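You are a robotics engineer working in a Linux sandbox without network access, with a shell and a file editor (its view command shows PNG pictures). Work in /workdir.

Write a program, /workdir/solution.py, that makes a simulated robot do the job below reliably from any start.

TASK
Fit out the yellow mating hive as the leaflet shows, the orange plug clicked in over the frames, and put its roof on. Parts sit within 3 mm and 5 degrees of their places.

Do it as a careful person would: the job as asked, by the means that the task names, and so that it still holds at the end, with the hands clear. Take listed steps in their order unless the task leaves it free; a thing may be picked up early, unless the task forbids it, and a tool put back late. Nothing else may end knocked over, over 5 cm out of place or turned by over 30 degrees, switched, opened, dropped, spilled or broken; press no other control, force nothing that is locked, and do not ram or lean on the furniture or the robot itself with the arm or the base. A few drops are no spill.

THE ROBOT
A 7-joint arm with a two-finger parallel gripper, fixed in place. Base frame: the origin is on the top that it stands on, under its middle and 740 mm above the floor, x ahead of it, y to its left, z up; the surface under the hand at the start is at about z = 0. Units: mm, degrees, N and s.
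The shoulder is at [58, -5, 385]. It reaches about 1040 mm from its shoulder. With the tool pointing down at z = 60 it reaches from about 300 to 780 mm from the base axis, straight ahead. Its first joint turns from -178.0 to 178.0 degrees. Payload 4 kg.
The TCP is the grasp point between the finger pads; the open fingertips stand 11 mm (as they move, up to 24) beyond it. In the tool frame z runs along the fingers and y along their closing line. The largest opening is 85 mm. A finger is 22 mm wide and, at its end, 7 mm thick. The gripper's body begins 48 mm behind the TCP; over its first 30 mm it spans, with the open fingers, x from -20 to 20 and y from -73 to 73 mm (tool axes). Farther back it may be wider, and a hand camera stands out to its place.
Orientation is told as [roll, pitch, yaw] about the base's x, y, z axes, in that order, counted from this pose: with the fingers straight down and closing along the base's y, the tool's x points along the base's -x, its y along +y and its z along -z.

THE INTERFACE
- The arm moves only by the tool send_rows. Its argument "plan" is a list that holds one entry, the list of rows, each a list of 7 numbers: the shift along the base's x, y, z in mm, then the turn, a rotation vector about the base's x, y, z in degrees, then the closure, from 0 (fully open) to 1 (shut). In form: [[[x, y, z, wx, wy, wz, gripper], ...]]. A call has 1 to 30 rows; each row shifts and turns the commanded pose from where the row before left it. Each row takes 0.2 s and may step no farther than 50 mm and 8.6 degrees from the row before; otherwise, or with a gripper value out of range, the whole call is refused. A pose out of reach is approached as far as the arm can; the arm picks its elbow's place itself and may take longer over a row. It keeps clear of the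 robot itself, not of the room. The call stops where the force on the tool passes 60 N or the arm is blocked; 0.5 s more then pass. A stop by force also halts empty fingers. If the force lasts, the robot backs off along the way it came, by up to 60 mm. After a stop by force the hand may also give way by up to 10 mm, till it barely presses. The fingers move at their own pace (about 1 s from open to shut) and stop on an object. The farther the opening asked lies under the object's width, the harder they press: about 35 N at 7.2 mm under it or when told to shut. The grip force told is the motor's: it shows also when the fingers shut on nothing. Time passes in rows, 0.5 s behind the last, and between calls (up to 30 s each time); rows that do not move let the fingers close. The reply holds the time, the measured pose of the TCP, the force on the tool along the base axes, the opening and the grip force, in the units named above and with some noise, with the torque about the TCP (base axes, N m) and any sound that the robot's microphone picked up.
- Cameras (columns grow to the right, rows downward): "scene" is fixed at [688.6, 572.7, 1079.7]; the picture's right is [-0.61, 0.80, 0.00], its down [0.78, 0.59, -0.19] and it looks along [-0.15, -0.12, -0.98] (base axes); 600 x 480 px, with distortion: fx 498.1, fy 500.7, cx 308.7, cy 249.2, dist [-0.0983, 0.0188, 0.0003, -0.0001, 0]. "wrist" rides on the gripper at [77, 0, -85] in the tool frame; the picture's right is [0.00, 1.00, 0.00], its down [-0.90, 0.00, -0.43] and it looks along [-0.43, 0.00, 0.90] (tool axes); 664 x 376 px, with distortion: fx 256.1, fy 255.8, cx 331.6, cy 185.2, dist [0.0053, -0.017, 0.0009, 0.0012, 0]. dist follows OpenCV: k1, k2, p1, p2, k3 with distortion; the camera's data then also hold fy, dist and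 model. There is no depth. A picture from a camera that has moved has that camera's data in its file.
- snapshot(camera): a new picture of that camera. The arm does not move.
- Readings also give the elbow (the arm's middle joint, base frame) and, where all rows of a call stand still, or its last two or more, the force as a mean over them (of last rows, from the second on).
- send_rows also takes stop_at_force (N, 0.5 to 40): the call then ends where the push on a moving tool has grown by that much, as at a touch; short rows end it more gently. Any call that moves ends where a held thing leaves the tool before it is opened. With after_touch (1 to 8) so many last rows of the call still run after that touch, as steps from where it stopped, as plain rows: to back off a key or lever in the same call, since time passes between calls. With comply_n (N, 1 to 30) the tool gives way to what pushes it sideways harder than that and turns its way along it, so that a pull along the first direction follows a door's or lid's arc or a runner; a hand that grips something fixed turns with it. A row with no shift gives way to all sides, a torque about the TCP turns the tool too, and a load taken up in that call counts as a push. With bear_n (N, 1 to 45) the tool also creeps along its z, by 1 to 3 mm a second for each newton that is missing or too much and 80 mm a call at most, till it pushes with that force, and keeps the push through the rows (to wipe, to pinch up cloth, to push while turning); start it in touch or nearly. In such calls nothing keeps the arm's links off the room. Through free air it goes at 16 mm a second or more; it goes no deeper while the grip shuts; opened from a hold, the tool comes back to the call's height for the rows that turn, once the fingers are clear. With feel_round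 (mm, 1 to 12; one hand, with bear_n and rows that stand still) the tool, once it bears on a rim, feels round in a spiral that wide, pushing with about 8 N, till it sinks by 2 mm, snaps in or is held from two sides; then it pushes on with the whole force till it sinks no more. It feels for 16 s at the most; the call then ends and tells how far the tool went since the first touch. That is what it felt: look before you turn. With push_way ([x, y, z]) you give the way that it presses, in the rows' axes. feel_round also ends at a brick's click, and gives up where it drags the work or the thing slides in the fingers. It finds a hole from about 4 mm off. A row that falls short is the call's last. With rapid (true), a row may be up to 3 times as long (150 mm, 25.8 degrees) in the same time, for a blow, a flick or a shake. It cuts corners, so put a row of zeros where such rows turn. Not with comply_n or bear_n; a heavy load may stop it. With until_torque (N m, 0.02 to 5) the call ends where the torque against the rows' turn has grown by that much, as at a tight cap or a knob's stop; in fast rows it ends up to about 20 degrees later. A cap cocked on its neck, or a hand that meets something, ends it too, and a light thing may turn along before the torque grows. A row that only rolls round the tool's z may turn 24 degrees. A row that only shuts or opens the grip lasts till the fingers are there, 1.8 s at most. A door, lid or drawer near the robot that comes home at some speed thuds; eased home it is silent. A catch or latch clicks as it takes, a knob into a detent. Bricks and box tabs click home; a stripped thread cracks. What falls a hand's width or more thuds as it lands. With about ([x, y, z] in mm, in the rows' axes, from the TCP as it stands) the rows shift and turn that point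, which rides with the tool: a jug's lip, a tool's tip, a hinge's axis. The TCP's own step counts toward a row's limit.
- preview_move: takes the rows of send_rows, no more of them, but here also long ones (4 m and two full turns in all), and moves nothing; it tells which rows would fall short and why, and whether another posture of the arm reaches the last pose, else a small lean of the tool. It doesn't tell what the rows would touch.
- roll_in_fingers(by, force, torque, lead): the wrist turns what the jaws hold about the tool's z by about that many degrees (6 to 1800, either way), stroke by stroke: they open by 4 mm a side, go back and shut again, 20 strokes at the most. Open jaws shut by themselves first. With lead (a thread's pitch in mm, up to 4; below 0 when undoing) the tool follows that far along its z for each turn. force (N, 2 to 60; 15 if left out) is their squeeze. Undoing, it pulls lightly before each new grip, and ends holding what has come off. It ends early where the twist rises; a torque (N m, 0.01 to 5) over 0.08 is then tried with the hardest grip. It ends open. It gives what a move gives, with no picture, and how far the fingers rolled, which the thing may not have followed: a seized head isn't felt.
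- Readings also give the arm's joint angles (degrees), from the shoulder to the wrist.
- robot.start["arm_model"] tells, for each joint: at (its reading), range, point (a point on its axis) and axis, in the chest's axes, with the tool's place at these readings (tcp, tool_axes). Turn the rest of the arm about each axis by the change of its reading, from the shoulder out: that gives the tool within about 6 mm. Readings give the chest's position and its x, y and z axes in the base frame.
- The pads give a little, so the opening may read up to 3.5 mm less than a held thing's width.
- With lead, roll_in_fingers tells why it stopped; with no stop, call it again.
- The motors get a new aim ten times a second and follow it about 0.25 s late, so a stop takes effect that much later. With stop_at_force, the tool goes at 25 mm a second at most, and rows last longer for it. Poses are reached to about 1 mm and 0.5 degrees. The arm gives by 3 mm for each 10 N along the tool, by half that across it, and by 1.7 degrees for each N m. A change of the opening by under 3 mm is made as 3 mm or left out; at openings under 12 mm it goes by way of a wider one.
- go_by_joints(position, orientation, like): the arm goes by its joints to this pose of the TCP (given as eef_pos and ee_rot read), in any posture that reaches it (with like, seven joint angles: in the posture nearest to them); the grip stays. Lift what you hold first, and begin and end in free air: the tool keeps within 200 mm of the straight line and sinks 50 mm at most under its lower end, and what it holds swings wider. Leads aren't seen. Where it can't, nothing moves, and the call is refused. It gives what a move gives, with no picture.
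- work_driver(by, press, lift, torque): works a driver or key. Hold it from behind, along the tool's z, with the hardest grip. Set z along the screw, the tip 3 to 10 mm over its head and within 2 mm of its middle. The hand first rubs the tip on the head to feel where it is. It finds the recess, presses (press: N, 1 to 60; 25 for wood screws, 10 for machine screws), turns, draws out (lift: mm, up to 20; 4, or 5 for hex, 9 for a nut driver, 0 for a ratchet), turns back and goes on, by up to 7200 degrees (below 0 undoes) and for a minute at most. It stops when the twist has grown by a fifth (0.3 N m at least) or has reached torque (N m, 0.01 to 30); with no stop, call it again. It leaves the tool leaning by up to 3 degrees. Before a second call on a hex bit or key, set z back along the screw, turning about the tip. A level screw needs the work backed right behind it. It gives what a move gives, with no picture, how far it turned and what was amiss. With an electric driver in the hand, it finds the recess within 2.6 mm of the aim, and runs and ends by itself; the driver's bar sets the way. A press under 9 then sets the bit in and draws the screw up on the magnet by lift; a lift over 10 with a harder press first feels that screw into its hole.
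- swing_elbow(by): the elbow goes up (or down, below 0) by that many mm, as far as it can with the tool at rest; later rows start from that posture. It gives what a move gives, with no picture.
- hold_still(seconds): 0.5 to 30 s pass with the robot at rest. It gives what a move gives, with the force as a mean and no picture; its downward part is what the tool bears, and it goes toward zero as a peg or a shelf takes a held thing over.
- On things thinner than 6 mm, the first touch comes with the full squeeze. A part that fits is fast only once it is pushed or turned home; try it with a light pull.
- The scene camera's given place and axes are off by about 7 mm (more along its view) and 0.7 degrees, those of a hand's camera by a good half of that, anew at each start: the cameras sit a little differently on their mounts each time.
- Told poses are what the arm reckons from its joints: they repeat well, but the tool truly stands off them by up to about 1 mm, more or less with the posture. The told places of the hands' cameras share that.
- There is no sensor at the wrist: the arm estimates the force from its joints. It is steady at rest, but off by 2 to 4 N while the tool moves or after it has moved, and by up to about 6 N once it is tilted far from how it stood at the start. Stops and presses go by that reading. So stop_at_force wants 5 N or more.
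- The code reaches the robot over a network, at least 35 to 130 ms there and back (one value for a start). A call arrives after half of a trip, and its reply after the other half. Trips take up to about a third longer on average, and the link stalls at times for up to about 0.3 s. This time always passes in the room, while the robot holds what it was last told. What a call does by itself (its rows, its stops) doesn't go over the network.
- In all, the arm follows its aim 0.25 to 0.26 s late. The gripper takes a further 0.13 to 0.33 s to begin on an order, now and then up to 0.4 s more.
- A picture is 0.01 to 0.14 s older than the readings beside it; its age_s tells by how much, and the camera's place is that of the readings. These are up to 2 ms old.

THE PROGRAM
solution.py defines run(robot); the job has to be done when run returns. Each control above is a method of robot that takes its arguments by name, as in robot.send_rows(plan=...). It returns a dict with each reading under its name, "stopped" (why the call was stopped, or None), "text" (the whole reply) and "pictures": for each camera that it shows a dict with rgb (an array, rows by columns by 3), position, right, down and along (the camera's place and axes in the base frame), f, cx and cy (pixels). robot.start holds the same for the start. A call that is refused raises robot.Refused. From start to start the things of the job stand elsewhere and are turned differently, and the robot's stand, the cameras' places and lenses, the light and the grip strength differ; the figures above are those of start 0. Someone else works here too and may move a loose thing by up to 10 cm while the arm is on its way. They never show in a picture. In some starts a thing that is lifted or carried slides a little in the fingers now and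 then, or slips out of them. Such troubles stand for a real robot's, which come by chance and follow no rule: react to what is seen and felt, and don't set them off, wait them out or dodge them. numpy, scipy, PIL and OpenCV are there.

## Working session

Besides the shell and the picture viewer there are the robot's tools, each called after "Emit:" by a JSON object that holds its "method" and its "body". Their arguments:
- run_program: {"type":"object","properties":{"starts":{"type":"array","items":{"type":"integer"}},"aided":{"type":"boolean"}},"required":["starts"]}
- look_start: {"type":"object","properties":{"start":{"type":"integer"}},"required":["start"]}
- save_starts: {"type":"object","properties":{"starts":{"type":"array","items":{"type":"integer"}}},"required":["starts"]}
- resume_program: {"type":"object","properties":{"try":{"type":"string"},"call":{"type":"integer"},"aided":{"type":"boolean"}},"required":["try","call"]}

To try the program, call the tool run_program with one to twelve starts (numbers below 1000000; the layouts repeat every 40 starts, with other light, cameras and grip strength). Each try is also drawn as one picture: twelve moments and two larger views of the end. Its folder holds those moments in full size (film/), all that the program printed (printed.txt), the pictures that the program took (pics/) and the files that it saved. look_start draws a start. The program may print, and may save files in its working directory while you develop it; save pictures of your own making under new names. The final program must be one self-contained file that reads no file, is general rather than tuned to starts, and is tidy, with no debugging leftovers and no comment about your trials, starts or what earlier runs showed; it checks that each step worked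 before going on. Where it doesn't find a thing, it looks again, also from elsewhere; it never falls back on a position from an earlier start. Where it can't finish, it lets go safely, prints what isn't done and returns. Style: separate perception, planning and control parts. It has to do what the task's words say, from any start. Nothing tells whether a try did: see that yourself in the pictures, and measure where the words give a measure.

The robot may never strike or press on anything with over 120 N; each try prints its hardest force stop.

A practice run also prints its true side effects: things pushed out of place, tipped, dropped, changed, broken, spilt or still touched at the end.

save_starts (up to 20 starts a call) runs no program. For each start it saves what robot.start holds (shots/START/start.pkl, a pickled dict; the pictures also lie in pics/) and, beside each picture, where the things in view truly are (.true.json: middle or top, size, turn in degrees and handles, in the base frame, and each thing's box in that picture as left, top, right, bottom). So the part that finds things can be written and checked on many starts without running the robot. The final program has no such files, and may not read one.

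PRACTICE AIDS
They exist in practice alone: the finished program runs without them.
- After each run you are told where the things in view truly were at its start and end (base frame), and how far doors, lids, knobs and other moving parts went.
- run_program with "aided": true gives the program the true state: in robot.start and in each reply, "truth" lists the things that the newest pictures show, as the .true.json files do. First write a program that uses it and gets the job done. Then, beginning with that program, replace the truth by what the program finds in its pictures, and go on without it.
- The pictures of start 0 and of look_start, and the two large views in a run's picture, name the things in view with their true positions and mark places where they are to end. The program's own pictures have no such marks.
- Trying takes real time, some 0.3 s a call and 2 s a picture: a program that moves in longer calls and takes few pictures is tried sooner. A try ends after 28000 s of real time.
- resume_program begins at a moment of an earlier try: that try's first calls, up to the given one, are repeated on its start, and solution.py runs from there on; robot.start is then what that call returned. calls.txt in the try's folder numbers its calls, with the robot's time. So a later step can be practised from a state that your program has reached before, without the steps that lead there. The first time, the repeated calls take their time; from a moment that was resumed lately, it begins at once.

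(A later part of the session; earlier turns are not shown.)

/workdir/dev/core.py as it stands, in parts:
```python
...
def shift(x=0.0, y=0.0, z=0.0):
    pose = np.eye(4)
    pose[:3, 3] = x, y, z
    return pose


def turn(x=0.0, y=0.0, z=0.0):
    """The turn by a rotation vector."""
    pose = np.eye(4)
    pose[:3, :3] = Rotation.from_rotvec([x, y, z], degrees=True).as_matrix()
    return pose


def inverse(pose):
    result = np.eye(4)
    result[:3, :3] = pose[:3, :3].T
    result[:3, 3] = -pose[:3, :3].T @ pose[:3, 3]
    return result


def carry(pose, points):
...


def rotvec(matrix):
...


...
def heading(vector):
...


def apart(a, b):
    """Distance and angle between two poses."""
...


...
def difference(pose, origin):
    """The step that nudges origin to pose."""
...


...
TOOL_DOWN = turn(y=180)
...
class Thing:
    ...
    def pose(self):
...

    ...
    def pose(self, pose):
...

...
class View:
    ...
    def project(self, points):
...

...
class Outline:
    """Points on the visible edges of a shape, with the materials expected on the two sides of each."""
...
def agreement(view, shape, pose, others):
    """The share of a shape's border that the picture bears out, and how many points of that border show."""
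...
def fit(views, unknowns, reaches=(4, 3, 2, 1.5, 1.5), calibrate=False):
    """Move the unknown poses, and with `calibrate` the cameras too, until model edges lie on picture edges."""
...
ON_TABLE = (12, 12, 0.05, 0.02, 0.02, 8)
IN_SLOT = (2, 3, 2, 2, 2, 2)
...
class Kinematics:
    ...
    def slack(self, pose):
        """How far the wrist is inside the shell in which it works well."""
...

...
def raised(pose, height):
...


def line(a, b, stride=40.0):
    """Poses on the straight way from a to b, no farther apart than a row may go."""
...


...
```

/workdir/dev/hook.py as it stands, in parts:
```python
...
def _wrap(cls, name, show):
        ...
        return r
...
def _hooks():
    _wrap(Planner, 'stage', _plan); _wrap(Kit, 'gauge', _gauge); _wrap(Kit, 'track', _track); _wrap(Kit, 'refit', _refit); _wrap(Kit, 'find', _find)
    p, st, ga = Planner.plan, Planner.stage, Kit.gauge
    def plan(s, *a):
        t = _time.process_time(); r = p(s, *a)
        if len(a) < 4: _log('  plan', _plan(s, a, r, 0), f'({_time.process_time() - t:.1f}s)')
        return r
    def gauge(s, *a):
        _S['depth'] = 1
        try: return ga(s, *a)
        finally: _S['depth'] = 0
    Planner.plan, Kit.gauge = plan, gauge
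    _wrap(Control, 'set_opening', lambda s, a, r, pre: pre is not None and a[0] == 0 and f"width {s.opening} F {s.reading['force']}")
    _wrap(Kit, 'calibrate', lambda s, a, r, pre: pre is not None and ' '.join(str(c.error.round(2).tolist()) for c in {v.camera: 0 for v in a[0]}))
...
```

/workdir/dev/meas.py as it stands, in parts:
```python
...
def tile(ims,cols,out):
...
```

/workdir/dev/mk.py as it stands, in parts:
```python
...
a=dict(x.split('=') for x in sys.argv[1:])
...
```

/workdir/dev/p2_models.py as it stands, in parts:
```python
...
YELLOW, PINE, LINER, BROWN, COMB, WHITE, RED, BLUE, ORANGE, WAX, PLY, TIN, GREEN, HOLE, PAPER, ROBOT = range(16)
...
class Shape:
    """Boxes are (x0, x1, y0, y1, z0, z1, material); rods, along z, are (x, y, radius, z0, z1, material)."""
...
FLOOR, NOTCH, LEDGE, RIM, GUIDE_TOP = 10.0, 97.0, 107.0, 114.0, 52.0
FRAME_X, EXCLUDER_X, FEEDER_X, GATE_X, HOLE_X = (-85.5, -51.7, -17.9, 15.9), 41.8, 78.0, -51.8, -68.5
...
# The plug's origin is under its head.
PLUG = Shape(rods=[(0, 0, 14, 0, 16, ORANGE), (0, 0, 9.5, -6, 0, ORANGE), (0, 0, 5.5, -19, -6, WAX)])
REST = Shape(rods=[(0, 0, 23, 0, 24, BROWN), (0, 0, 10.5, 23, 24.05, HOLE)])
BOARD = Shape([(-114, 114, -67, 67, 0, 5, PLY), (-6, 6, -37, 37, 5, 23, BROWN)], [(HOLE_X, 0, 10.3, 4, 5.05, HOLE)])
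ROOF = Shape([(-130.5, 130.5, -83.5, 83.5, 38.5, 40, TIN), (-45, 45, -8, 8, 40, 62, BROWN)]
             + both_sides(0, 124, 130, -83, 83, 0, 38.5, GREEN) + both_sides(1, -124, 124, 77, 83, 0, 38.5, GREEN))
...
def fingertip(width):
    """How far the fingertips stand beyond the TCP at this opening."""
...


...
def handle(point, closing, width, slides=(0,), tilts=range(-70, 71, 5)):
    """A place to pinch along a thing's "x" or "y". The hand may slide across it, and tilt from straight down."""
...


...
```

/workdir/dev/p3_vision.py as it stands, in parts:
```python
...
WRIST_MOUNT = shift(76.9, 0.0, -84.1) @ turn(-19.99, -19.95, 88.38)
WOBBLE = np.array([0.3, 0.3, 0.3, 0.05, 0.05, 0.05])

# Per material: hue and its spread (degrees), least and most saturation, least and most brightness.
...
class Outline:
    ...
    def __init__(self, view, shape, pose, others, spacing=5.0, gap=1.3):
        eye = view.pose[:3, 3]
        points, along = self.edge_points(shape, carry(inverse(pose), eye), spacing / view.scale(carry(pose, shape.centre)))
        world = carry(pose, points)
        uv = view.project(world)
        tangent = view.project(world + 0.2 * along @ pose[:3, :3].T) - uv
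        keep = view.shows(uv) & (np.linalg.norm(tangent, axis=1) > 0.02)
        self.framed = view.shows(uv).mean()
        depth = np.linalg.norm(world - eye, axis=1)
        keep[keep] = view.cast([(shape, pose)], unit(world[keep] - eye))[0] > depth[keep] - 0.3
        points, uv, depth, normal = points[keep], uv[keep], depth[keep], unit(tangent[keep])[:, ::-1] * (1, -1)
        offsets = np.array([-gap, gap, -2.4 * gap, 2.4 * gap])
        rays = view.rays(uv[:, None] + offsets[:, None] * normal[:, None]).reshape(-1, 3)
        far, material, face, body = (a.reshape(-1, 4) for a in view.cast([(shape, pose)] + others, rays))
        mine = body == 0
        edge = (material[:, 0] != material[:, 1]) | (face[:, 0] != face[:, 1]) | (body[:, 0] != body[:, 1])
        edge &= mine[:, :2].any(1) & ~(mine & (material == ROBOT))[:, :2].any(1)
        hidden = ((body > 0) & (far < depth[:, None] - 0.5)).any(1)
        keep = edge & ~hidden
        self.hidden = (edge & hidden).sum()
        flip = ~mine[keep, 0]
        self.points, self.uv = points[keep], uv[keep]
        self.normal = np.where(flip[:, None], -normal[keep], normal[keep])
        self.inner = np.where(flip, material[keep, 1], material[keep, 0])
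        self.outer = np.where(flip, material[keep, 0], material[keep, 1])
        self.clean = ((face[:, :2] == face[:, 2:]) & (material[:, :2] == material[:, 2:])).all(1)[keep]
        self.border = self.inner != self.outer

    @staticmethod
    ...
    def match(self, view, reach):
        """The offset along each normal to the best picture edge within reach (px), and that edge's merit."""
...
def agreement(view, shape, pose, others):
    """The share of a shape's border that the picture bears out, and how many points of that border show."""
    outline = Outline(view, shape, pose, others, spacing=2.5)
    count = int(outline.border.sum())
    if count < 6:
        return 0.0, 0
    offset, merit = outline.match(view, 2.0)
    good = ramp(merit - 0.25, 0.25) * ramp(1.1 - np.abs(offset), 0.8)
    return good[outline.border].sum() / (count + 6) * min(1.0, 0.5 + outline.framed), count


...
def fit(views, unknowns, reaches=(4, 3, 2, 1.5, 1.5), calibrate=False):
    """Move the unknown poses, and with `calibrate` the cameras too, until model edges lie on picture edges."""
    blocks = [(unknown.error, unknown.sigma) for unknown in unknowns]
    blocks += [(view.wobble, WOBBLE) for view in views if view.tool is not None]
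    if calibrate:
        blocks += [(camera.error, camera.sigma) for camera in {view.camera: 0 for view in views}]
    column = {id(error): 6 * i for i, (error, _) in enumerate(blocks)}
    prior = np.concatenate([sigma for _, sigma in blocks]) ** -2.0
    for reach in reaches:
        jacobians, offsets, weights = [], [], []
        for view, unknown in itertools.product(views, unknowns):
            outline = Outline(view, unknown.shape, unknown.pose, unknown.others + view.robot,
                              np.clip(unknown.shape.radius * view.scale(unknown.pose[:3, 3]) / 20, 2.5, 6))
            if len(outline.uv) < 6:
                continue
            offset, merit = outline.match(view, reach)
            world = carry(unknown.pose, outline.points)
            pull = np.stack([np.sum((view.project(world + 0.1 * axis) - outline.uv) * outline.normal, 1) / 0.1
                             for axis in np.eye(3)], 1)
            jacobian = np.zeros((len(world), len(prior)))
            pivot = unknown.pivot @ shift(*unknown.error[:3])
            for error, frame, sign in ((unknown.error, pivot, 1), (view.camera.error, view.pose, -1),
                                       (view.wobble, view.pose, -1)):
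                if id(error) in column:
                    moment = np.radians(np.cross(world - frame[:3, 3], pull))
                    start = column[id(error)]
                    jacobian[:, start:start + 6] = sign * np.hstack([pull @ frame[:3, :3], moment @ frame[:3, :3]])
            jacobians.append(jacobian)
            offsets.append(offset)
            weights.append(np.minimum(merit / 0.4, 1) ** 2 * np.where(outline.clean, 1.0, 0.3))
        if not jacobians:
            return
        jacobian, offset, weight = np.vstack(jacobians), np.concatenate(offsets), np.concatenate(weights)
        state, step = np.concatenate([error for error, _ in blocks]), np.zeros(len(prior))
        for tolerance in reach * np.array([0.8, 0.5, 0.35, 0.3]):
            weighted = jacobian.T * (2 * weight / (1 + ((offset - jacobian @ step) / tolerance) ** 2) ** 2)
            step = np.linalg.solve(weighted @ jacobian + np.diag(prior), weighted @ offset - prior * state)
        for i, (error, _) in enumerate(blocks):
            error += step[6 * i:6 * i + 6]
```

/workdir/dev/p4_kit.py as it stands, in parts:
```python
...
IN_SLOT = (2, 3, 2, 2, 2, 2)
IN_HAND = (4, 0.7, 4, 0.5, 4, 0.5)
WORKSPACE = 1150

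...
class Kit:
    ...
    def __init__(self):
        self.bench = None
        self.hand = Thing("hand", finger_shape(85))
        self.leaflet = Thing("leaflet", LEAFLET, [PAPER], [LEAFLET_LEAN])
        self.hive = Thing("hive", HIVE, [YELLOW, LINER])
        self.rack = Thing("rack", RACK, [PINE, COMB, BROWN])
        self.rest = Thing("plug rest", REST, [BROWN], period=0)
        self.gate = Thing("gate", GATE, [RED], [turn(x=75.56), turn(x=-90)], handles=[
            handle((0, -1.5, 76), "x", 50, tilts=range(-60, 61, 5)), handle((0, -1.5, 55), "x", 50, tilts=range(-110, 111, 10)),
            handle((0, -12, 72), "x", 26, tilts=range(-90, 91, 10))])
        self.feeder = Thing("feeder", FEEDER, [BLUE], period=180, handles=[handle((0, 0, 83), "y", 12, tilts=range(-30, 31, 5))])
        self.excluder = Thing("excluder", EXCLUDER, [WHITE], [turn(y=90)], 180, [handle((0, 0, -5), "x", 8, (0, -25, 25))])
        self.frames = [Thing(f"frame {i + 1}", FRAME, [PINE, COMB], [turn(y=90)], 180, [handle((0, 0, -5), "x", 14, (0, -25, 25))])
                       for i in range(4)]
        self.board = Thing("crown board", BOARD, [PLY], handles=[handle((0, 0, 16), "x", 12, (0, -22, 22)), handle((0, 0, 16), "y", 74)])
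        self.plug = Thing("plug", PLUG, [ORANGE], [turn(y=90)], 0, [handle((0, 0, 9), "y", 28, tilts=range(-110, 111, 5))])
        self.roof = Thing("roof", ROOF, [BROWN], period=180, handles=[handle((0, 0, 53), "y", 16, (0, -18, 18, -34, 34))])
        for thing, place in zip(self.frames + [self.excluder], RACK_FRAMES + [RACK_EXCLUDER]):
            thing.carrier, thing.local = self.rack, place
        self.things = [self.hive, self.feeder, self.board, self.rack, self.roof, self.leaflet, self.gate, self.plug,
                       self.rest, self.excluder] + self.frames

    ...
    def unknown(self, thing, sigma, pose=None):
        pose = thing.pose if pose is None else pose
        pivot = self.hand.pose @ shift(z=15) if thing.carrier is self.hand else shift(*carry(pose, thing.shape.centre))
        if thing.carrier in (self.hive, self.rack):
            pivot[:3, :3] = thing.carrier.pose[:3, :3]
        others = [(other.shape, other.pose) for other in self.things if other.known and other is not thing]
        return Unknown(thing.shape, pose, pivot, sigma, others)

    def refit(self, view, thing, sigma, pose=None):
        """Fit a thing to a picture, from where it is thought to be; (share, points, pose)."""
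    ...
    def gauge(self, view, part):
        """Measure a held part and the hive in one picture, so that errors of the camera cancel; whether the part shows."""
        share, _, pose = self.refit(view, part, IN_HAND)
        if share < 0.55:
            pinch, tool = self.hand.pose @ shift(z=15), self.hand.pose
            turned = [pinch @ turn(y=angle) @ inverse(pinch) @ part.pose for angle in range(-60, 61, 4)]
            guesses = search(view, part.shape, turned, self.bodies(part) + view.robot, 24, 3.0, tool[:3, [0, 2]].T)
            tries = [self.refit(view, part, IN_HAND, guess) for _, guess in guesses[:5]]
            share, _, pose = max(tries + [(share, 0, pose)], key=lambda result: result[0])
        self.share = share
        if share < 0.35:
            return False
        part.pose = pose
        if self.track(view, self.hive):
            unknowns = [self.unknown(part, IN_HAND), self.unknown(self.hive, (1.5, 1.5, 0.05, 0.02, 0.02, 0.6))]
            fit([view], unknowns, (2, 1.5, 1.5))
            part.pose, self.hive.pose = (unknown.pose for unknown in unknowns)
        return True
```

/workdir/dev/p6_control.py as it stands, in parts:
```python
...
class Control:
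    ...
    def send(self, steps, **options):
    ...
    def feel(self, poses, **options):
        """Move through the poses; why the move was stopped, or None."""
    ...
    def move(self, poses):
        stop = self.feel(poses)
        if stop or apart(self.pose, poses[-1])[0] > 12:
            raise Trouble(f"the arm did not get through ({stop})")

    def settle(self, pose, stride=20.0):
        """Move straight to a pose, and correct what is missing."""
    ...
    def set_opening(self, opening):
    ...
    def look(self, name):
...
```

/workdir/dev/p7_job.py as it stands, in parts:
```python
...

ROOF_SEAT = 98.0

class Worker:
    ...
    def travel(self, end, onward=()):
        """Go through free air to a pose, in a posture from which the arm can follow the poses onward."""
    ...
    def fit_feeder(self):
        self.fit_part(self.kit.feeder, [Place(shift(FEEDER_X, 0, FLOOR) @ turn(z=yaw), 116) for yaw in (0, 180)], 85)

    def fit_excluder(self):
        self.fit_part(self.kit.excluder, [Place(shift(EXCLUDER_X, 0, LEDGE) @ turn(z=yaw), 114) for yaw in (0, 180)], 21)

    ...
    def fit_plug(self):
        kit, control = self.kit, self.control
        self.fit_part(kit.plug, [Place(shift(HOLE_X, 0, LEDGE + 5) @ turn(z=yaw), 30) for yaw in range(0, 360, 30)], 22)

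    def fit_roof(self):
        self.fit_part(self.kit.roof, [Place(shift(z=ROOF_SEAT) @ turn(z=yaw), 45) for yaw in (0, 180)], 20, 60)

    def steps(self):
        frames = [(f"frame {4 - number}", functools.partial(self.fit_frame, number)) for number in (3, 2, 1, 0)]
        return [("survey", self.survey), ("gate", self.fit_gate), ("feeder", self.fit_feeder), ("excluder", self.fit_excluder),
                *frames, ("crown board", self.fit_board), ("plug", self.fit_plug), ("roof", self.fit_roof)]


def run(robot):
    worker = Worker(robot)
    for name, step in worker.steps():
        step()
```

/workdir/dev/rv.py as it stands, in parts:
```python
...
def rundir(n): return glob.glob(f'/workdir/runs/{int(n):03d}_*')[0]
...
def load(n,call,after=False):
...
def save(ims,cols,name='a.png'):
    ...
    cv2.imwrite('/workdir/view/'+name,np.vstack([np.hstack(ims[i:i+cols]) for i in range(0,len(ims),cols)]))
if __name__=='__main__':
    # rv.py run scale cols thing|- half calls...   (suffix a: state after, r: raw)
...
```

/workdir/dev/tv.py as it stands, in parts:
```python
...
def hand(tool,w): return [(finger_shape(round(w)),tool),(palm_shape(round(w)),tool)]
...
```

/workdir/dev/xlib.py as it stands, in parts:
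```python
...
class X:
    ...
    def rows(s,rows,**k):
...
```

View /workdir/view/a.png

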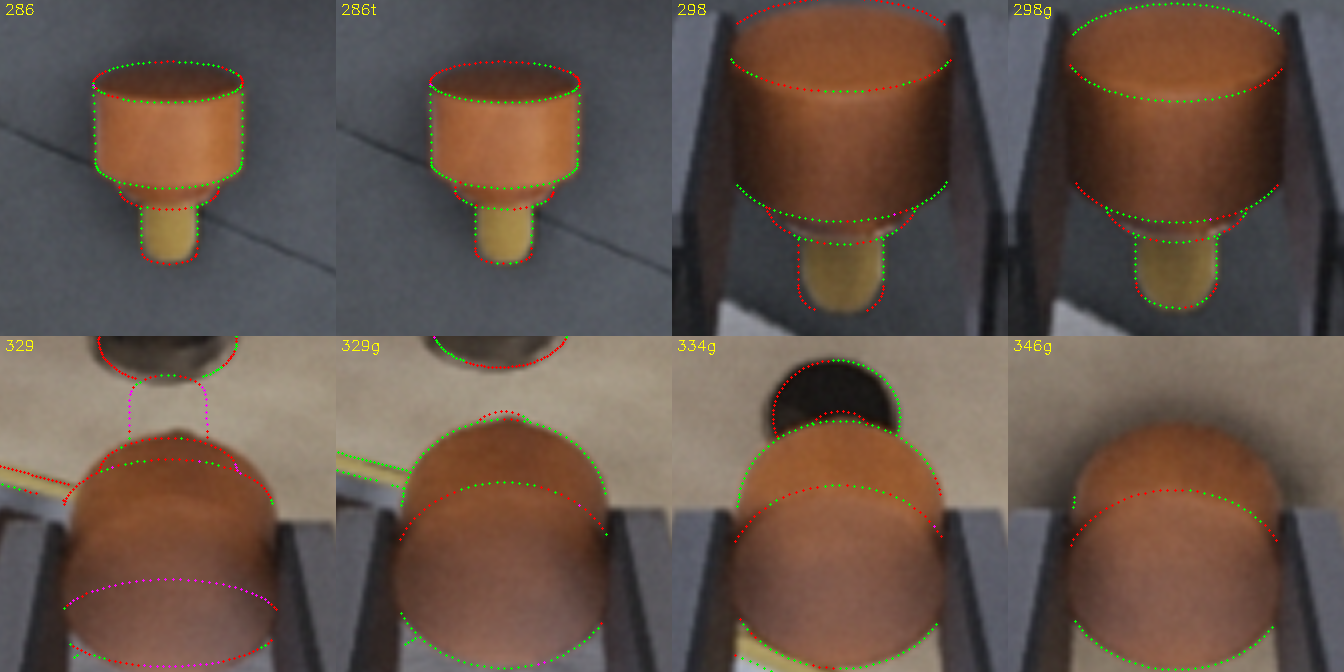

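```bash
cd /workdir/dev; cat > m4.py <<'E'
from rv import *
def rect(v,T,xr,yr,s=12,gain=1.4,step=2):
    X,Y=np.meshgrid(np.arange(xr[0],xr[1],1/s),np.arange(yr[1],yr[0],-1/s))
    uv=v.project(carry(T,np.stack([X,Y,0*X],-1))).astype(np.float32)
    im=np.clip(cv2.remap(v.rgb.astype(np.float32),uv[...,0],uv[...,1],cv2.INTER_CUBIC)*gain,0,255).astype(np.uint8)[:,:,::-1].copy()
    for x in range(int(np.ceil(xr[0]/step)*step),int(xr[1]),step):
        u=int((x-xr[0])*s); im[::(4 if x%(5*step)==0 else 12),u]=(0,255,255)
        if x%(5*step)==0: cv2.putText(im,str(x),(u+2,12),0,.4,(0,255,255),1)
    for y in range(int(np.ceil(yr[0]/step)*step),int(yr[1]),step):
        w=min(int((yr[1]-y)*s),im.shape[0]-1); im[w,::(4 if y%(5*step)==0 else 12)]=(0,255,255)
        if y%(5*step)==0: cv2.putText(im,str(y),(2,w-2),0,.4,(0,255,255),1)
    return im
if __name__=='__main__':
    ims=[]
    for c in (280,286):
        w,v=load(9,c); w2,_=load(9,286); P=w2.kit.plug.pose
        e=carry(inverse(P),v.pose[:3,3]); print(e)
        ims.append(rect(v,P@turn(z=heading(e)+90)@turn(x=90),(-20,20),(-24,22),14))
    save(ims,2)
    import json
    for t in json.load(open('/workdir/shots/1/pics/000_scene.true.json'))['things']: print(t['name'],t['size'],t['tilt'],t['foot_top_z'])
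E
python m4.py
```

```text
[-196.88    2.83   -3.05]
[-184.96    0.37   68.66]
yellow mating hive [242.0, 178.0, 114.0] 0 [0.0, 114.0]
little comb frame [14.0, 134.0, 86.0] 0 [8.0, 94.0]
little comb frame [14.0, 134.0, 86.0] 0 [8.0, 94.0]
little comb frame [14.0, 134.0, 86.0] 0 [8.0, 94.0]
little comb frame [14.0, 134.0, 86.0] 0 [8.0, 94.0]
white queen excluder [8.0, 134.0, 94.0] 0 [8.0, 103.0]
red entrance gate [50.0, 19.0, 80.0] 76 [-16.0, 22.0]
blue bee feeder [50.0, 112.0, 90.0] 0 [0.0, 90.0]
plywood crown board [228.0, 134.0, 23.0] 0 [0.0, 23.0]
tin hive roof [261.0, 167.0, 62.0] 0 [0.0, 62.0]
orange cell plug [28.0, 28.0, 35.0] 91 [0.0, 28.0]
wooden plug rest [48.0, 48.0, 24.0] 0 [0.0, 24.0]
slotted frame holder [232.0, 100.0, 30.0] 0 [0.0, 30.0]
hive leaflet [420.0, 193.0, 265.0] 0 [0.0, 265.0]
```

View /workdir/view/a.png

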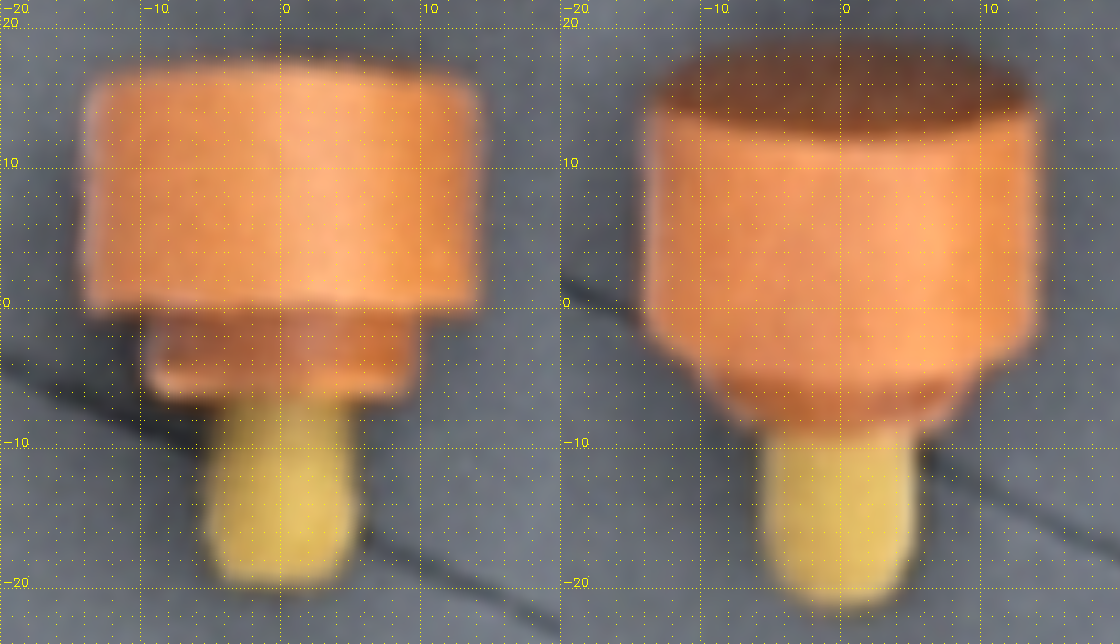

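```bash
cd /workdir/dev; python - <<'E'
import re
def sub(f,a,b):
    s=open(f).read(); assert a in s,(f,a); open(f,'w').write(s.replace(a,b))
sub('p2_models.py',"PLUG = Shape(rods=[(0, 0, 14, 0, 16, ORANGE), (0, 0, 9.5, -6, 0, ORANGE), (0, 0, 5.5, -19, -6, WAX)])",
"PLUG = Shape(rods=[(0, 0, 13.8, 0.1, 15.8, ORANGE), (0, 0, 9.3, -5.8, 0.1, ORANGE),\n                   (0, 0, 5.3, -16, -5.8, WAX), (0, 0, 3.9, -19, -16, WAX)])")
sub('p4_kit.py','[turn(y=90)], 0, [handle((0, 0, 9), "y", 28,','[turn(y=90), turn(y=62)], 0, [handle((0, 0, 9), "y", 27.5,')
sub('p3_vision.py','''        jacobians, offsets, weights = [], [], []
        for view, unknown in itertools.product(views, unknowns):
''','''        jacobians, offsets, weights = [], [], []
        for number, (view, unknown) in enumerate(pairs):
''')
sub('p3_vision.py','''    prior = np.concatenate([sigma for _, sigma in blocks]) ** -2.0
''','''    pairs = list(itertools.product(views, unknowns))
    prior = np.concatenate([sigma for _, sigma in blocks] + [np.full(len(pairs), SWELL)]) ** -2.0
''')
sub('p3_vision.py','''            pivot = unknown.pivot @ shift(*unknown.error[:3])
''','''            jacobian[:, 6 * len(blocks) + number] = outline.silhouette
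            pivot = unknown.pivot @ shift(*unknown.error[:3])
''')
sub('p3_vision.py',"state, step = np.concatenate([error for error, _ in blocks]), np.zeros(len(prior))","state, step = np.concatenate([error for error, _ in blocks] + [np.zeros(len(pairs))]), np.zeros(len(prior))")
sub('p3_vision.py',"        self.border = self.inner != self.outer\n","        self.border, self.silhouette = self.inner != self.outer, ~mine[keep, :2].all(1)\n")
sub('p3_vision.py',"WOBBLE = np.array([0.3, 0.3, 0.3, 0.05, 0.05, 0.05])\n","WOBBLE = np.array([0.3, 0.3, 0.3, 0.05, 0.05, 0.05])  # of the wrist camera, from picture to picture\nSWELL = 0.6  # px by which blur and bevels may move a whole silhouette in or out\n")
sub('p4_kit.py',"IN_HAND = (4, 0.7, 4, 0.5, 4, 0.5)\n","IN_HAND = (0.5, 0.7, 1.5, 0.4, 3, 0.4)\nSLIPPED = (4, 0.7, 6, 0.5, 6, 0.5)\n")
sub('p4_kit.py','''        pivot = self.hand.pose @ shift(z=15) if thing.carrier is self.hand else shift(*carry(pose, thing.shape.centre))
        if thing.carrier in (self.hive, self.rack):
''','''        pivot = shift(*carry(pose, thing.shape.centre))
        if thing.carrier is self.hand:
            pivot = self.hand.pose @ shift(z=15) @ turn(y=heading(self.hand.pose[2, [2, 0]]))
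        elif thing.carrier is not None:
''')
sub('p4_kit.py',"tries = [self.refit(view, part, IN_HAND, guess) for _, guess in guesses[:5]]","tries = [self.refit(view, part, SLIPPED, guess) for _, guess in guesses[:5]]")
E
python mk.py; cat > t12.py <<'E'
from rv import *
def rel(P,Q): return np.r_[(inverse(Q)@P)[:3,3],rotvec(inverse(Q)@P)]
for run,cs in ((9,(245,251,257,260,266,272)),(9,(298,)),(7,(35,41,48)),(7,(73,79,85)),(7,(106,112,118))):
    L=None
    for c in cs:
        w,v=load(run,c)
        if L is None: L=L0=w.held.local
        w.held.local=L; w.kit.gauge(v,w.held); L=w.held.local
        print(c,w.held.name,f'{w.kit.share:.2f}',rel(L,L0),rel(w.held.pose,w.kit.hive.pose))
E
python t12.py
```

```text
245 crown board 0.39 [ 0.3  -0.19  1.05  0.13 -0.01 -0.13] [ -0.1   49.96 132.9    0.43   0.32  -0.02]
251 crown board 0.69 [ 0.03 -0.89  1.64  0.42 -0.99 -0.39] [ -0.74  -1.08 119.28   0.06  -1.04   0.01]
257 crown board 0.70 [ 0.07 -0.26  0.19  0.23 -1.   -0.15] [ -0.51   0.52 108.52  -0.15  -0.21  -0.15]
260 crown board 0.71 [ 0.66 -0.66  2.25  0.28 -1.47 -0.24] [  0.38   0.53 122.34  -0.38  -1.17  -0.19]
266 crown board 0.75 [ 0.74 -0.24  1.54  0.23 -0.77 -0.15] [ -0.62   0.35 117.12   0.01   0.67   0.42]
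272 crown board 0.84 [ 1.47 -0.09  1.41  0.36 -2.5  -0.22] [ -0.62   0.71 108.78   0.03   0.31   0.17]
298 plug 0.64 [-0.28 -0.19 -0.58  0.11 -0.81  0.  ] [168.32 165.83  43.78  51.04  77.93 -51.74]
35 feeder 0.90 [-0.01  0.45  0.13  0.12  0.28 -0.18] [ 78.38  -0.36 126.88  -0.1    0.55  -0.33]
41 feeder 0.90 [ 0.17  0.4   0.02  0.05  0.18 -0.16] [77.85  0.17 95.86  0.13 -0.19 -0.23]
48 feeder 0.83 [ 0.46  0.41 -0.94  0.07 -0.07 -0.17] [77.74 -0.47 11.15  0.06 -0.42 -0.32]
73 excluder 0.93 [-0.02  0.04  0.04  0.04 -0.02  0.14] [ 40.74   1.19 220.2    0.19  -0.33   0.21]
79 excluder 0.93 [-0.14 -0.01  0.05 -0.1  -0.02  0.19] [ 41.52  -0.04 126.95   0.22   0.11  -0.2 ]
85 excluder 0.92 [-0.15  0.17  0.21  0.19 -0.02  0.12] [ 41.12   0.44 108.38  -0.11  -0.    -0.02]
106 frame 4 0.95 [-0.63 -0.23 -0.3   0.24 -0.01 -0.07] [ 15.21   0.33 212.19   0.34   0.29   0.05]
112 frame 4 0.94 [-0.71 -0.17 -0.34  0.29 -0.01  0.03] [ 15.73   0.48 128.58   0.13   0.09   0.1 ]
118 frame 4 0.92 [-0.64 -0.18 -0.41  0.33 -0.01 -0.02] [ 15.68   0.06 107.81   0.16   0.11   0.05]
```

```bash
cd /workdir/dev; python rv.py 9 1.4 2 - 0 245 245g 251g 272g
```

```text
245g True 0.3902066057103933 [-7.86 -0.14 23.44]
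251g True 0.8058181053789438 [-7.32 -0.86 22.16]
272g True 0.8838240493467007 [-8.22 -0.73 21.59]
```

View /workdir/view/a.png

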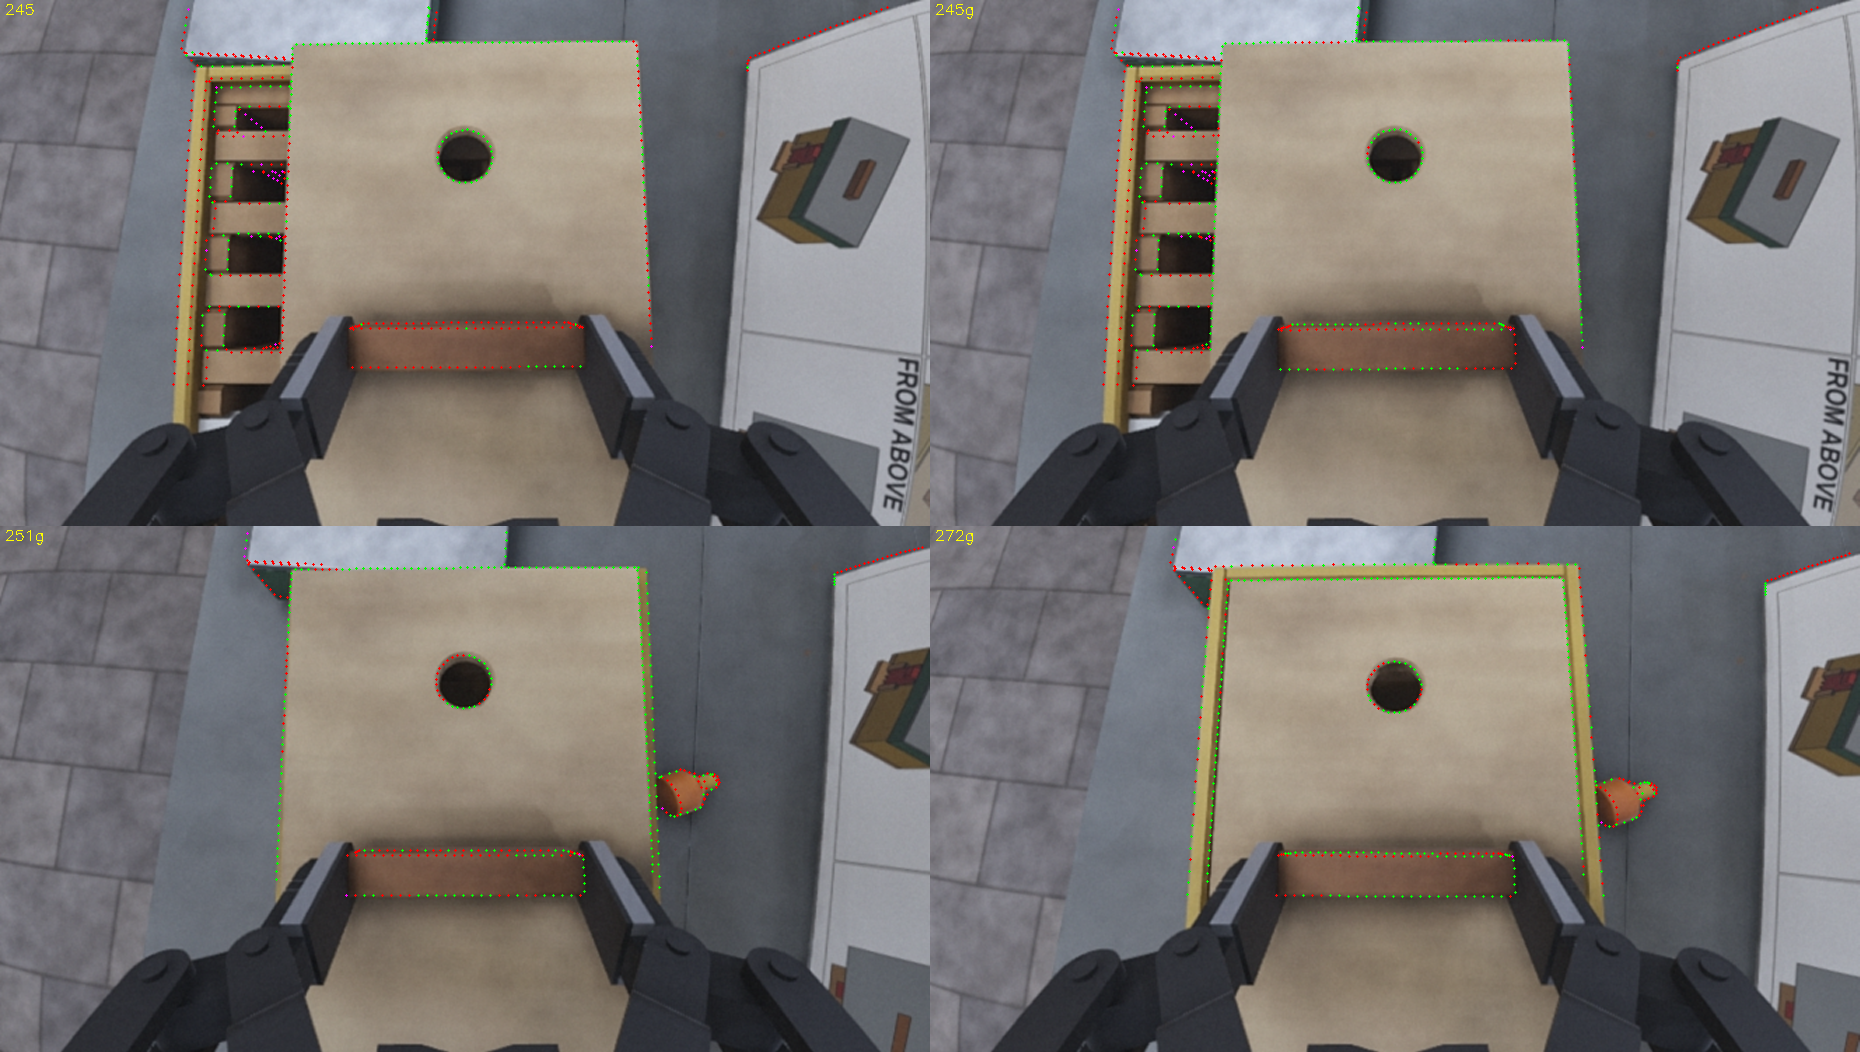

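```bash
cd /workdir/dev; cat > ed.py <<'E'
def sub(f,a,b):
    f='/workdir/dev/'+f; s=open(f).read(); assert s.count(a)>=1,(f,a); open(f,'w').write(s.replace(a,b))
E
python - <<'E'
from ed import sub
sub('p3_vision.py','''    offset, merit = outline.match(view, 2.0)
''','''    offset, merit = outline.match(view, 2.0)
    if outline.silhouette.sum() > 40:
        offset -= outline.silhouette * np.clip(np.median(offset[outline.silhouette]), -SWELL, SWELL)
''')
sub('p4_kit.py','handle((0, 0, 16), "y", 74)','handle((0, 0, 16), "y", 76)')
sub('p4_kit.py','handle((0, 0, 53), "y", 16,','handle((0, 0, 53), "y", 18,')
sub('p2_models.py','(-6, 6, -37, 37, 5, 23, BROWN)','(-6, 6, -37.7, 37.7, 5, 23, BROWN)')
sub('p2_models.py','(-45, 45, -8, 8, 40, 62, BROWN)','(-45, 45, -8.7, 8.7, 40, 62, BROWN)')
sub('p7_job.py','ROOF_SEAT = 98.0','HANG, ROOF_SEAT = 107.8, 98.0')
sub('p7_job.py','0, LEDGE)','0, HANG)')
sub('p7_job.py','z=LEDGE','z=HANG')
sub('p7_job.py','LEDGE + 5','HANG + 5')
sub('p7_job.py','FEEDER_X, 0, FLOOR','FEEDER_X, 0, 12')
sub('p7_job.py','20, 60)','20, 130)')
sub('p7_job.py','''for yaw in range(0, 360, 30)], 22)
''','''for yaw in range(0, 360, 30)], 22)

    def press_plug(self):
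        kit, control = self.kit, self.control
        control.set_opening(0)
        head = kit.hive.pose @ shift(HOLE_X, 0, HANG + 5 + 16)
        tools = [head @ turn(z=yaw) @ TOOL_DOWN @ shift(z=-fingertip(0)) for yaw in range(0, 360, 30)]
        tool = min(tools, key=lambda pose: apart(pose, control.pose)[1])
        self.travel(raised(tool, 40), [tool])
        control.look("wrist")
        control.settle(raised(tool, 10))
        control.feel(line(control.pose, raised(tool, -3), 1.5), stop_at_force=6)
        for _ in range(14):
            control.send([(0, 0, -1, 0, 0, 0), np.zeros(6), np.zeros(6)])
            print((control.pose - tool)[2, 3], control.reading["force"])
            if control.reading["force"][2] > 44:
                break
        control.move([raised(tool, 60)])
        control.set_opening(60)
        control.look("wrist")
''')
sub('p7_job.py','("plug", self.fit_plug),','("plug", self.fit_plug), ("click", self.press_plug),')
sub('p6_control.py','''        stop = self.feel(poses)
        if stop or''','''        stop = self.feel(poses)
        if not stop and apart(self.pose, poses[-1])[0] > 2:
            stop = self.send([np.zeros(6)])
        if stop or''')
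sub('hook.py',"    _wrap(Control, 'set_opening'","    _wrap(Control, 'feel', lambda s, a, r, pre: pre is not None and not r and apart(s.pose, a[0][-1])[0] > 2.5 and f'off {difference(s.pose, a[0][-1])} slack {s.arm.slack(a[0][-1]):.0f}')\n    _wrap(Control, 'set_opening'")
E
python mk.py state=../runs/009_start1/s_roof.pkl only=click,roof; python t12.py | head -7
```

```text
resume at call 348
245 crown board 0.38 [ 0.29 -0.13  1.07  0.05 -0.04 -0.09] [ -0.11  50.02 132.92   0.36   0.29   0.01]
251 crown board 0.77 [-0.14 -0.13  0.01  0.06 -0.42 -0.06] [ -0.75  -0.37 117.65  -0.3   -0.47   0.39]
257 crown board 0.70 [ 0.06 -0.1   0.3   0.02 -1.06 -0.07] [ -0.51   0.67 108.63  -0.35  -0.27  -0.06]
260 crown board 0.74 [ 0.67 -0.46  2.19  0.07 -1.49 -0.09] [  0.39   0.72 122.27  -0.6   -1.18  -0.04]
266 crown board 0.87 [ 0.75 -0.04  1.43  0.06 -0.76 -0.04] [ -0.61   0.54 117.    -0.17   0.68   0.53]
272 crown board 0.85 [ 1.47  0.05  1.69  0.19 -2.52 -0.12] [ -0.56   0.9  109.08  -0.14   0.29   0.29]
298 plug 0.65 [-0.28 -0.19 -0.58  0.11 -0.81  0.  ] [168.32 165.83  43.78  51.04  77.93 -51.74]
```

```bash
cd /workdir; head -3 runs/009_start1/calls.txt; grep -n "^34[6-9] " runs/009_start1/calls.txt
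```

```text
1 13.7 s send_rows
2 14.5 s send_rows
3 14.6 s snapshot
346:346 480.8 s snapshot
347:347 482.4 s send_rows
348:348 484.1 s send_rows
349:349 484.9 s send_rows
```

```bash
cd /workdir/dev; cat > t13.py <<'E'
from rv import *
w,v=load(9,245); k=w.kit; t=w.held
u=k.unknown(t,IN_HAND)
for it in range(2):
    o=Outline(v,t.shape,u.pose,u.others+v.robot,2.5); d,m=o.match(v,2.); p=o.points
    for n,s in dict(left=p[:,1]<-66,right=p[:,1]>66,far=p[:,0]<-113,hole=np.hypot(p[:,0]-HOLE_X,p[:,1])<11,h1=(abs(p[:,0]+6)<.1)&(p[:,2]>20),h2=(abs(p[:,0]-6)<.1),h3=(abs(p[:,0]+6)<.1)&(p[:,2]<20)).items():
        if s.any(): print(n,s.sum(),o.border[s].sum(),o.silhouette[s].sum(),np.median(d[s]).round(2),d[s].std().round(2),np.median(m[s]).round(2),set(o.inner[s]),set(o.outer[s]))
    print(agreement(v,t.shape,u.pose,u.others+v.robot),o.framed)
    fit([v],[u],(6,4,3,2,1.5))
E
python t13.py
```

```text
left 99 99 99 0.74 0.28 1.73 {np.int64(10)} {np.int64(0), np.int64(1), np.int64(2), np.int64(4), np.int64(11), np.int64(12)}
right 99 99 99 0.61 0.15 1.7 {np.int64(10)} {np.int64(-1)}
far 113 113 113 0.3 0.17 1.44 {np.int64(10)} {np.int64(11), np.int64(12), np.int64(-1)}
hole 68 68 0 0.21 0.26 2.18 {np.int64(10)} {np.int64(13)}
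h1 64 4 4 -0.92 1.07 0.64 {np.int64(3)} {np.int64(3), np.int64(15)}
h2 62 62 6 1.22 0.65 0.83 {np.int64(3)} {np.int64(10), np.int64(15)}
h3 81 81 3 0.99 1.13 0.33 {np.int64(10), np.int64(3)} {np.int64(2), np.int64(3), np.int64(10), np.int64(15), np.int64(-1)}
(np.float64(0.7973669279659114), 521) 0.7579656862745098
left 100 100 100 -0.39 0.17 1.72 {np.int64(10)} {np.int64(0), np.int64(1), np.int64(2), np.int64(11), np.int64(12)}
right 100 100 100 -0.35 0.18 1.7 {np.int64(10)} {np.int64(-1)}
far 114 114 114 -0.29 0.15 1.44 {np.int64(10)} {np.int64(11), np.int64(12), np.int64(-1)}
hole 68 68 0 0.36 0.27 2.18 {np.int64(10)} {np.int64(13)}
h1 65 4 4 -1.02 1.06 0.43 {np.int64(3)} {np.int64(3), np.int64(15)}
h2 63 63 6 0.05 0.58 0.89 {np.int64(3)} {np.int64(10), np.int64(15)}
h3 82 82 4 0.88 0.87 0.36 {np.int64(10), np.int64(3)} {np.int64(10), np.int64(3), np.int64(15)}
(np.float64(0.8717247349004432), 528) 0.7560827250608273
```

```bash
cd /workdir/dev; cat > dims.py <<'E'
# dims.py thing runs... : least-squares corrections of a model's coordinates from saved wrist pictures
from rv import *
name=sys.argv[1]; rows=[]; keys={}; nv=0
for run in sys.argv[2:]:
  for f in sorted(glob.glob(rundir(run)+'/v*.pkl')):
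    if pickle.load(open(f,'rb'))['cam']!='wrist': continue
    w,v=load(run,f[-7:-4]); k=w.kit
    if not w.control.cameras['wrist'].error.any(): continue
    for t in (k.frames if name=='frame' else [getattr(k,name)]):
        if not t.known or np.linalg.norm(t.centre-v.pose[:3,3])>300: continue
        u=k.unknown(t,IN_HAND if t.carrier is k.hand else ON_TABLE if t.carrier is None else IN_SLOT); fit([v],[u],(3,2,1.5))
        sh,n=agreement(v,t.shape,u.pose,u.others+v.robot)
        if sh<.35 or n<80: continue
        o=Outline(v,t.shape,u.pose,u.others+v.robot,4); d,m=o.match(v,2.5); W=carry(u.pose,o.points)
        pull=np.stack([np.sum((v.project(W+.1*a)-o.uv)*o.normal,1)/.1 for a in u.pose[:3,:3].T],1)
        vals=[set(np.r_[t.shape.low[:,a],t.shape.high[:,a]].round(2)) for a in range(3)]
        for p,dd,mm,pl,s,c in zip(o.points,d,m,pull,o.silhouette,o.clean):
            if mm<.25: continue
            e={}
            for a in range(3):
                x=round(p[a],2)
                if x in vals[a] and abs(pl[a])>.02:
                    sym=a<2 and -x in vals[a]; key=('xyz'[a],abs(x) if sym else x)
                    e[keys.setdefault(key,len(keys))]=pl[a]*(np.sign(x) if sym else 1)
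            rows.append((nv,e,np.r_[pl,np.radians(np.cross(p-t.shape.centre,pl)),s],dd,1 if c else .3))
        nv+=1
K=len(keys); J=np.zeros((len(rows),K+7*nv)); r=np.array([x[3] for x in rows]); w0=np.array([x[4] for x in rows])
for i,(n,e,pj,_,_) in enumerate(rows):
    for a,b in e.items(): J[i,a]=b
    J[i,K+7*n:K+7*n+7]=pj
pri=np.r_[np.full(K,1.),np.tile([.7,.7,.25,.1,.1,.3,.3],nv)]**-2.; x=np.zeros(len(pri))
for tol in (1.5,1,.6,.5,.4):
    W=J.T*(.2*w0/(1+((r-J@x)/tol)**2)**2); H=W@J+np.diag(pri); x=np.linalg.solve(H,W@r)
sd=np.sqrt(np.diag(np.linalg.inv(H))); print(name,nv,'views; swell',x[K+6::7].mean().round(2),'rms',np.sqrt(np.median((r-J@x)**2)).round(2))
for a in 'xyz': print(a,'  '.join(f'{v:g}:{x[i]:+.1f}'+('?' if sd[i]>.35 else '') for (b,v),i in sorted(keys.items()) if b==a and sd[i]<.7))
E
(python dims.py hive 7 9; python dims.py feeder 7;python dims.py board 7 9) & (python dims.py frame 7; python dims.py excluder 7; python dims.py roof 7 9; python dims.py rack 7; python dims.py gate 7 9); wait
```

```text
frame 44 views; swell -0.0 rms 0.16
x 2:+0.0?  5:+0.1  7:+0.0
y 48:+0.3  54:-0.0  67:+0.0
z -10:-0.1  0:+0.1
excluder 8 views; swell 0.01 rms 0.09
x 2:+0.1?  4:+0.0
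y 67:+0.0?
z 0:+0.0?
hive 31 views; swell 0.0 rms 0.21
x -93.5:+0.1  -91.8:+0.2  -86.3:+0.1?  -77.5:-0.1  -71.8:-0.1  -59.7:+0.2  -43.7:-0.1  -31.8:-0.3?  -25.9:+0.2  -17.3:-0.4?  -11.8:-0.4  -9.9:-0.2  7.9:+0.3  23.9:-0.2  46.8:-0.1?  105:-0.3  115:+0.4  121:+0.1
y -104:+0.0  -82.5:-0.0  -78.5:+0.1  58:+0.0  68:+0.1  74:+0.0
z 0:+0.2?  10:+1.4  52:+0.1?  97:-0.5  107:-0.0  114:-0.1
roof 4 views; swell -0.0 rms 0.31
x 45:+0.1?  130:+0.8?  130.5:-0.5?
y 8.7:-0.4  83:+0.6?  83.5:-0.3?
z 0:+0.2?  38.5:+0.8?  40:-0.1?  62:-0.5?
feeder 8 views; swell -0.01 rms 0.15
x 22:+0.1  25:-0.1
y 6:-0.2  53:+0.0  56:-0.1
z 90:-0.1
rack 7 views; swell -0.0 rms 0.43
x -80:+0.3?  9.5:-0.1?  14:-0.6?  26:+0.7?  49.5:-0.2?  54:-0.5?  66:+0.8?  90.5:+0.1  95:-0.3?  101:+0.0?  105.5:+0.7?  126:-0.2  130.5:-0.8?  135.5:+0.2?  140:-0.6?  152:+0.1?
y 30:+0.1  50:-0.1
z 8:+0.1?  30:-0.1?
gate 0 views; swell nan rms nan
x 
y 
z 
board 12 views; swell 0.01 rms 0.21
x -78.8:+0.0?  -58.2:-0.1?  6:+0.2  114:-0.0
y 37.7:+0.0  67:+0.0
z 5:-0.0?  5.05:-0.3  23:-0.3?/workdir/dev/dims.py:34: RuntimeWarning: Mean of empty slice.
  sd=np.sqrt(np.diag(np.linalg.inv(H))); print(name,nv,'views; swell',x[K+6::7].mean().round(2),'rms',np.sqrt(np.median((r-J@x)**2)).round(2))
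numpy/_core/_methods.py:144: RuntimeWarning: invalid value encountered in scalar divide
  ret = ret.dtype.type(ret / rcount)
numpy/_core/fromnumeric.py:3860: RuntimeWarning: Mean of empty slice.
  return _methods._mean(a, axis=axis, dtype=dtype,
```

Emit:
{"method": "resume_program", "body": {"try": "009_start1", "call": 348}}

```text
start 1: the program ran to its end; ended at 513 s after 24 calls; force stops 0; side effects: none; picture: runs/010_start1/film.png
truly, at the start (base frame, mm): yellow mating hive middle [507.0, 445.0, 57.0], turned -174.0 degrees; little comb frame middle [302.0, 510.0, 51.0], turned -176.0 degrees; little comb frame middle [262.0, 508.0, 51.0], turned -176.0 degrees; little comb frame middle [222.0, 505.0, 51.0], turned -176.0 degrees; little comb frame middle [182.0, 502.0, 51.0], turned -176.0 degrees; white queen excluder middle [144.0, 500.0, 55.0], turned -176.0 degrees; red entrance gate middle [157.0, 303.0, 3.0], turned -120.0 degrees; blue bee feeder middle [332.0, 370.0, 45.0], turned -1.0 degrees; plywood crown board middle [843.0, 312.0, 12.0], turned -178.0 degrees; tin hive roof middle [805.0, 510.0, 31.0], turned -179.0 degrees; orange cell plug middle [560.0, 286.0, 14.0], turned 115.0 degrees; wooden plug rest middle [230.0, 295.0, 12.0], turned 180.0 degrees; slotted frame holder middle [206.0, 504.0, 15.0], turned -176.0 degrees; hive leaflet middle [517.0, 91.0, 133.0], turned 177.0 degrees
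truly, at the end (base frame, mm): yellow mating hive middle [507.0, 445.0, 57.0], turned -174.0 degrees; red entrance gate middle [157.0, 303.0, 3.0], turned -120.0 degrees; plywood crown board middle [508.0, 430.0, 120.0], turned -174.0 degrees; tin hive roof middle [805.0, 510.0, 31.0], turned -179.0 degrees; orange cell plug middle [577.0, 437.0, 113.0], turned -140.0 degrees; hive leaflet middle [517.0, 91.0, 133.0], turned 177.0 degrees; wooden plug rest middle [230.0, 295.0, 12.0], turned 180.0 degrees; slotted frame holder middle [206.0, 504.0, 15.0], turned -176.0 degrees
[348   484s] == click cpu 0
[349   486s]   set_opening width 0.0 F [0.6, -1.7, -0.9] 
[356   491s]    ! send_rows {'stop_at_force': 6} stopped in row 9: touch [] F [1.3, -0.8, -0.9] z 154.9
1.8252802098594714 [1.5, -0.8, 0.5]
1.725280209859477 [1.2, -1.2, 2.0]
1.725280209859477 [0.7, -1.6, 3.4]
1.725280209859477 [1.3, -1.8, 4.6]
1.6252802098594543 [0.0, -2.3, 6.1]
1.6252802098594543 [0.5, -2.5, 7.3]
1.6252802098594543 [-1.0, -3.1, 8.9]
1.52528020985946 [-0.4, -3.3, 10.0]
1.52528020985946 [-0.3, -2.5, 11.3]
1.52528020985946 [-1.1, -4.2, 12.9]
1.4252802098594657 [-1.0, -3.4, 14.1]
[368   507s]    ! send_rows {}  ['heard: snap'] F [-1.8, -5.5, 15.1] z 153.6
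0.52528020985946 [-1.8, -5.5, 15.1]
0.52528020985946 [-1.8, -5.4, 16.2]
0.52528020985946 [-2.4, -5.8, 17.6]
[371   512s]   feel off [ -1.2  -0.5 -12.9   0.1  -0.1  -0.1] slack 38 
Traceback (most recent call last):
  File "solution.py", line 1604, in run
    else: _real_run(r)
          ~~~~~~~~~^^^
  File "solution.py", line 1500, in run
    step()
    ~~~~^^
  File "solution.py", line 1598, in g
    return f()
  File "solution.py", line 1484, in press_plug
    control.move([raised(tool, 60)])
    ~~~~~~~~~~~~^^^^^^^^^^^^^^^^^^^^
  File "solution.py", line 1204, in move
    raise Trouble(f"the arm did not get through ({stop})")
<run_path>.Trouble: the arm did not get through (None)

[372   513s] END cpu 1 shots 1
```

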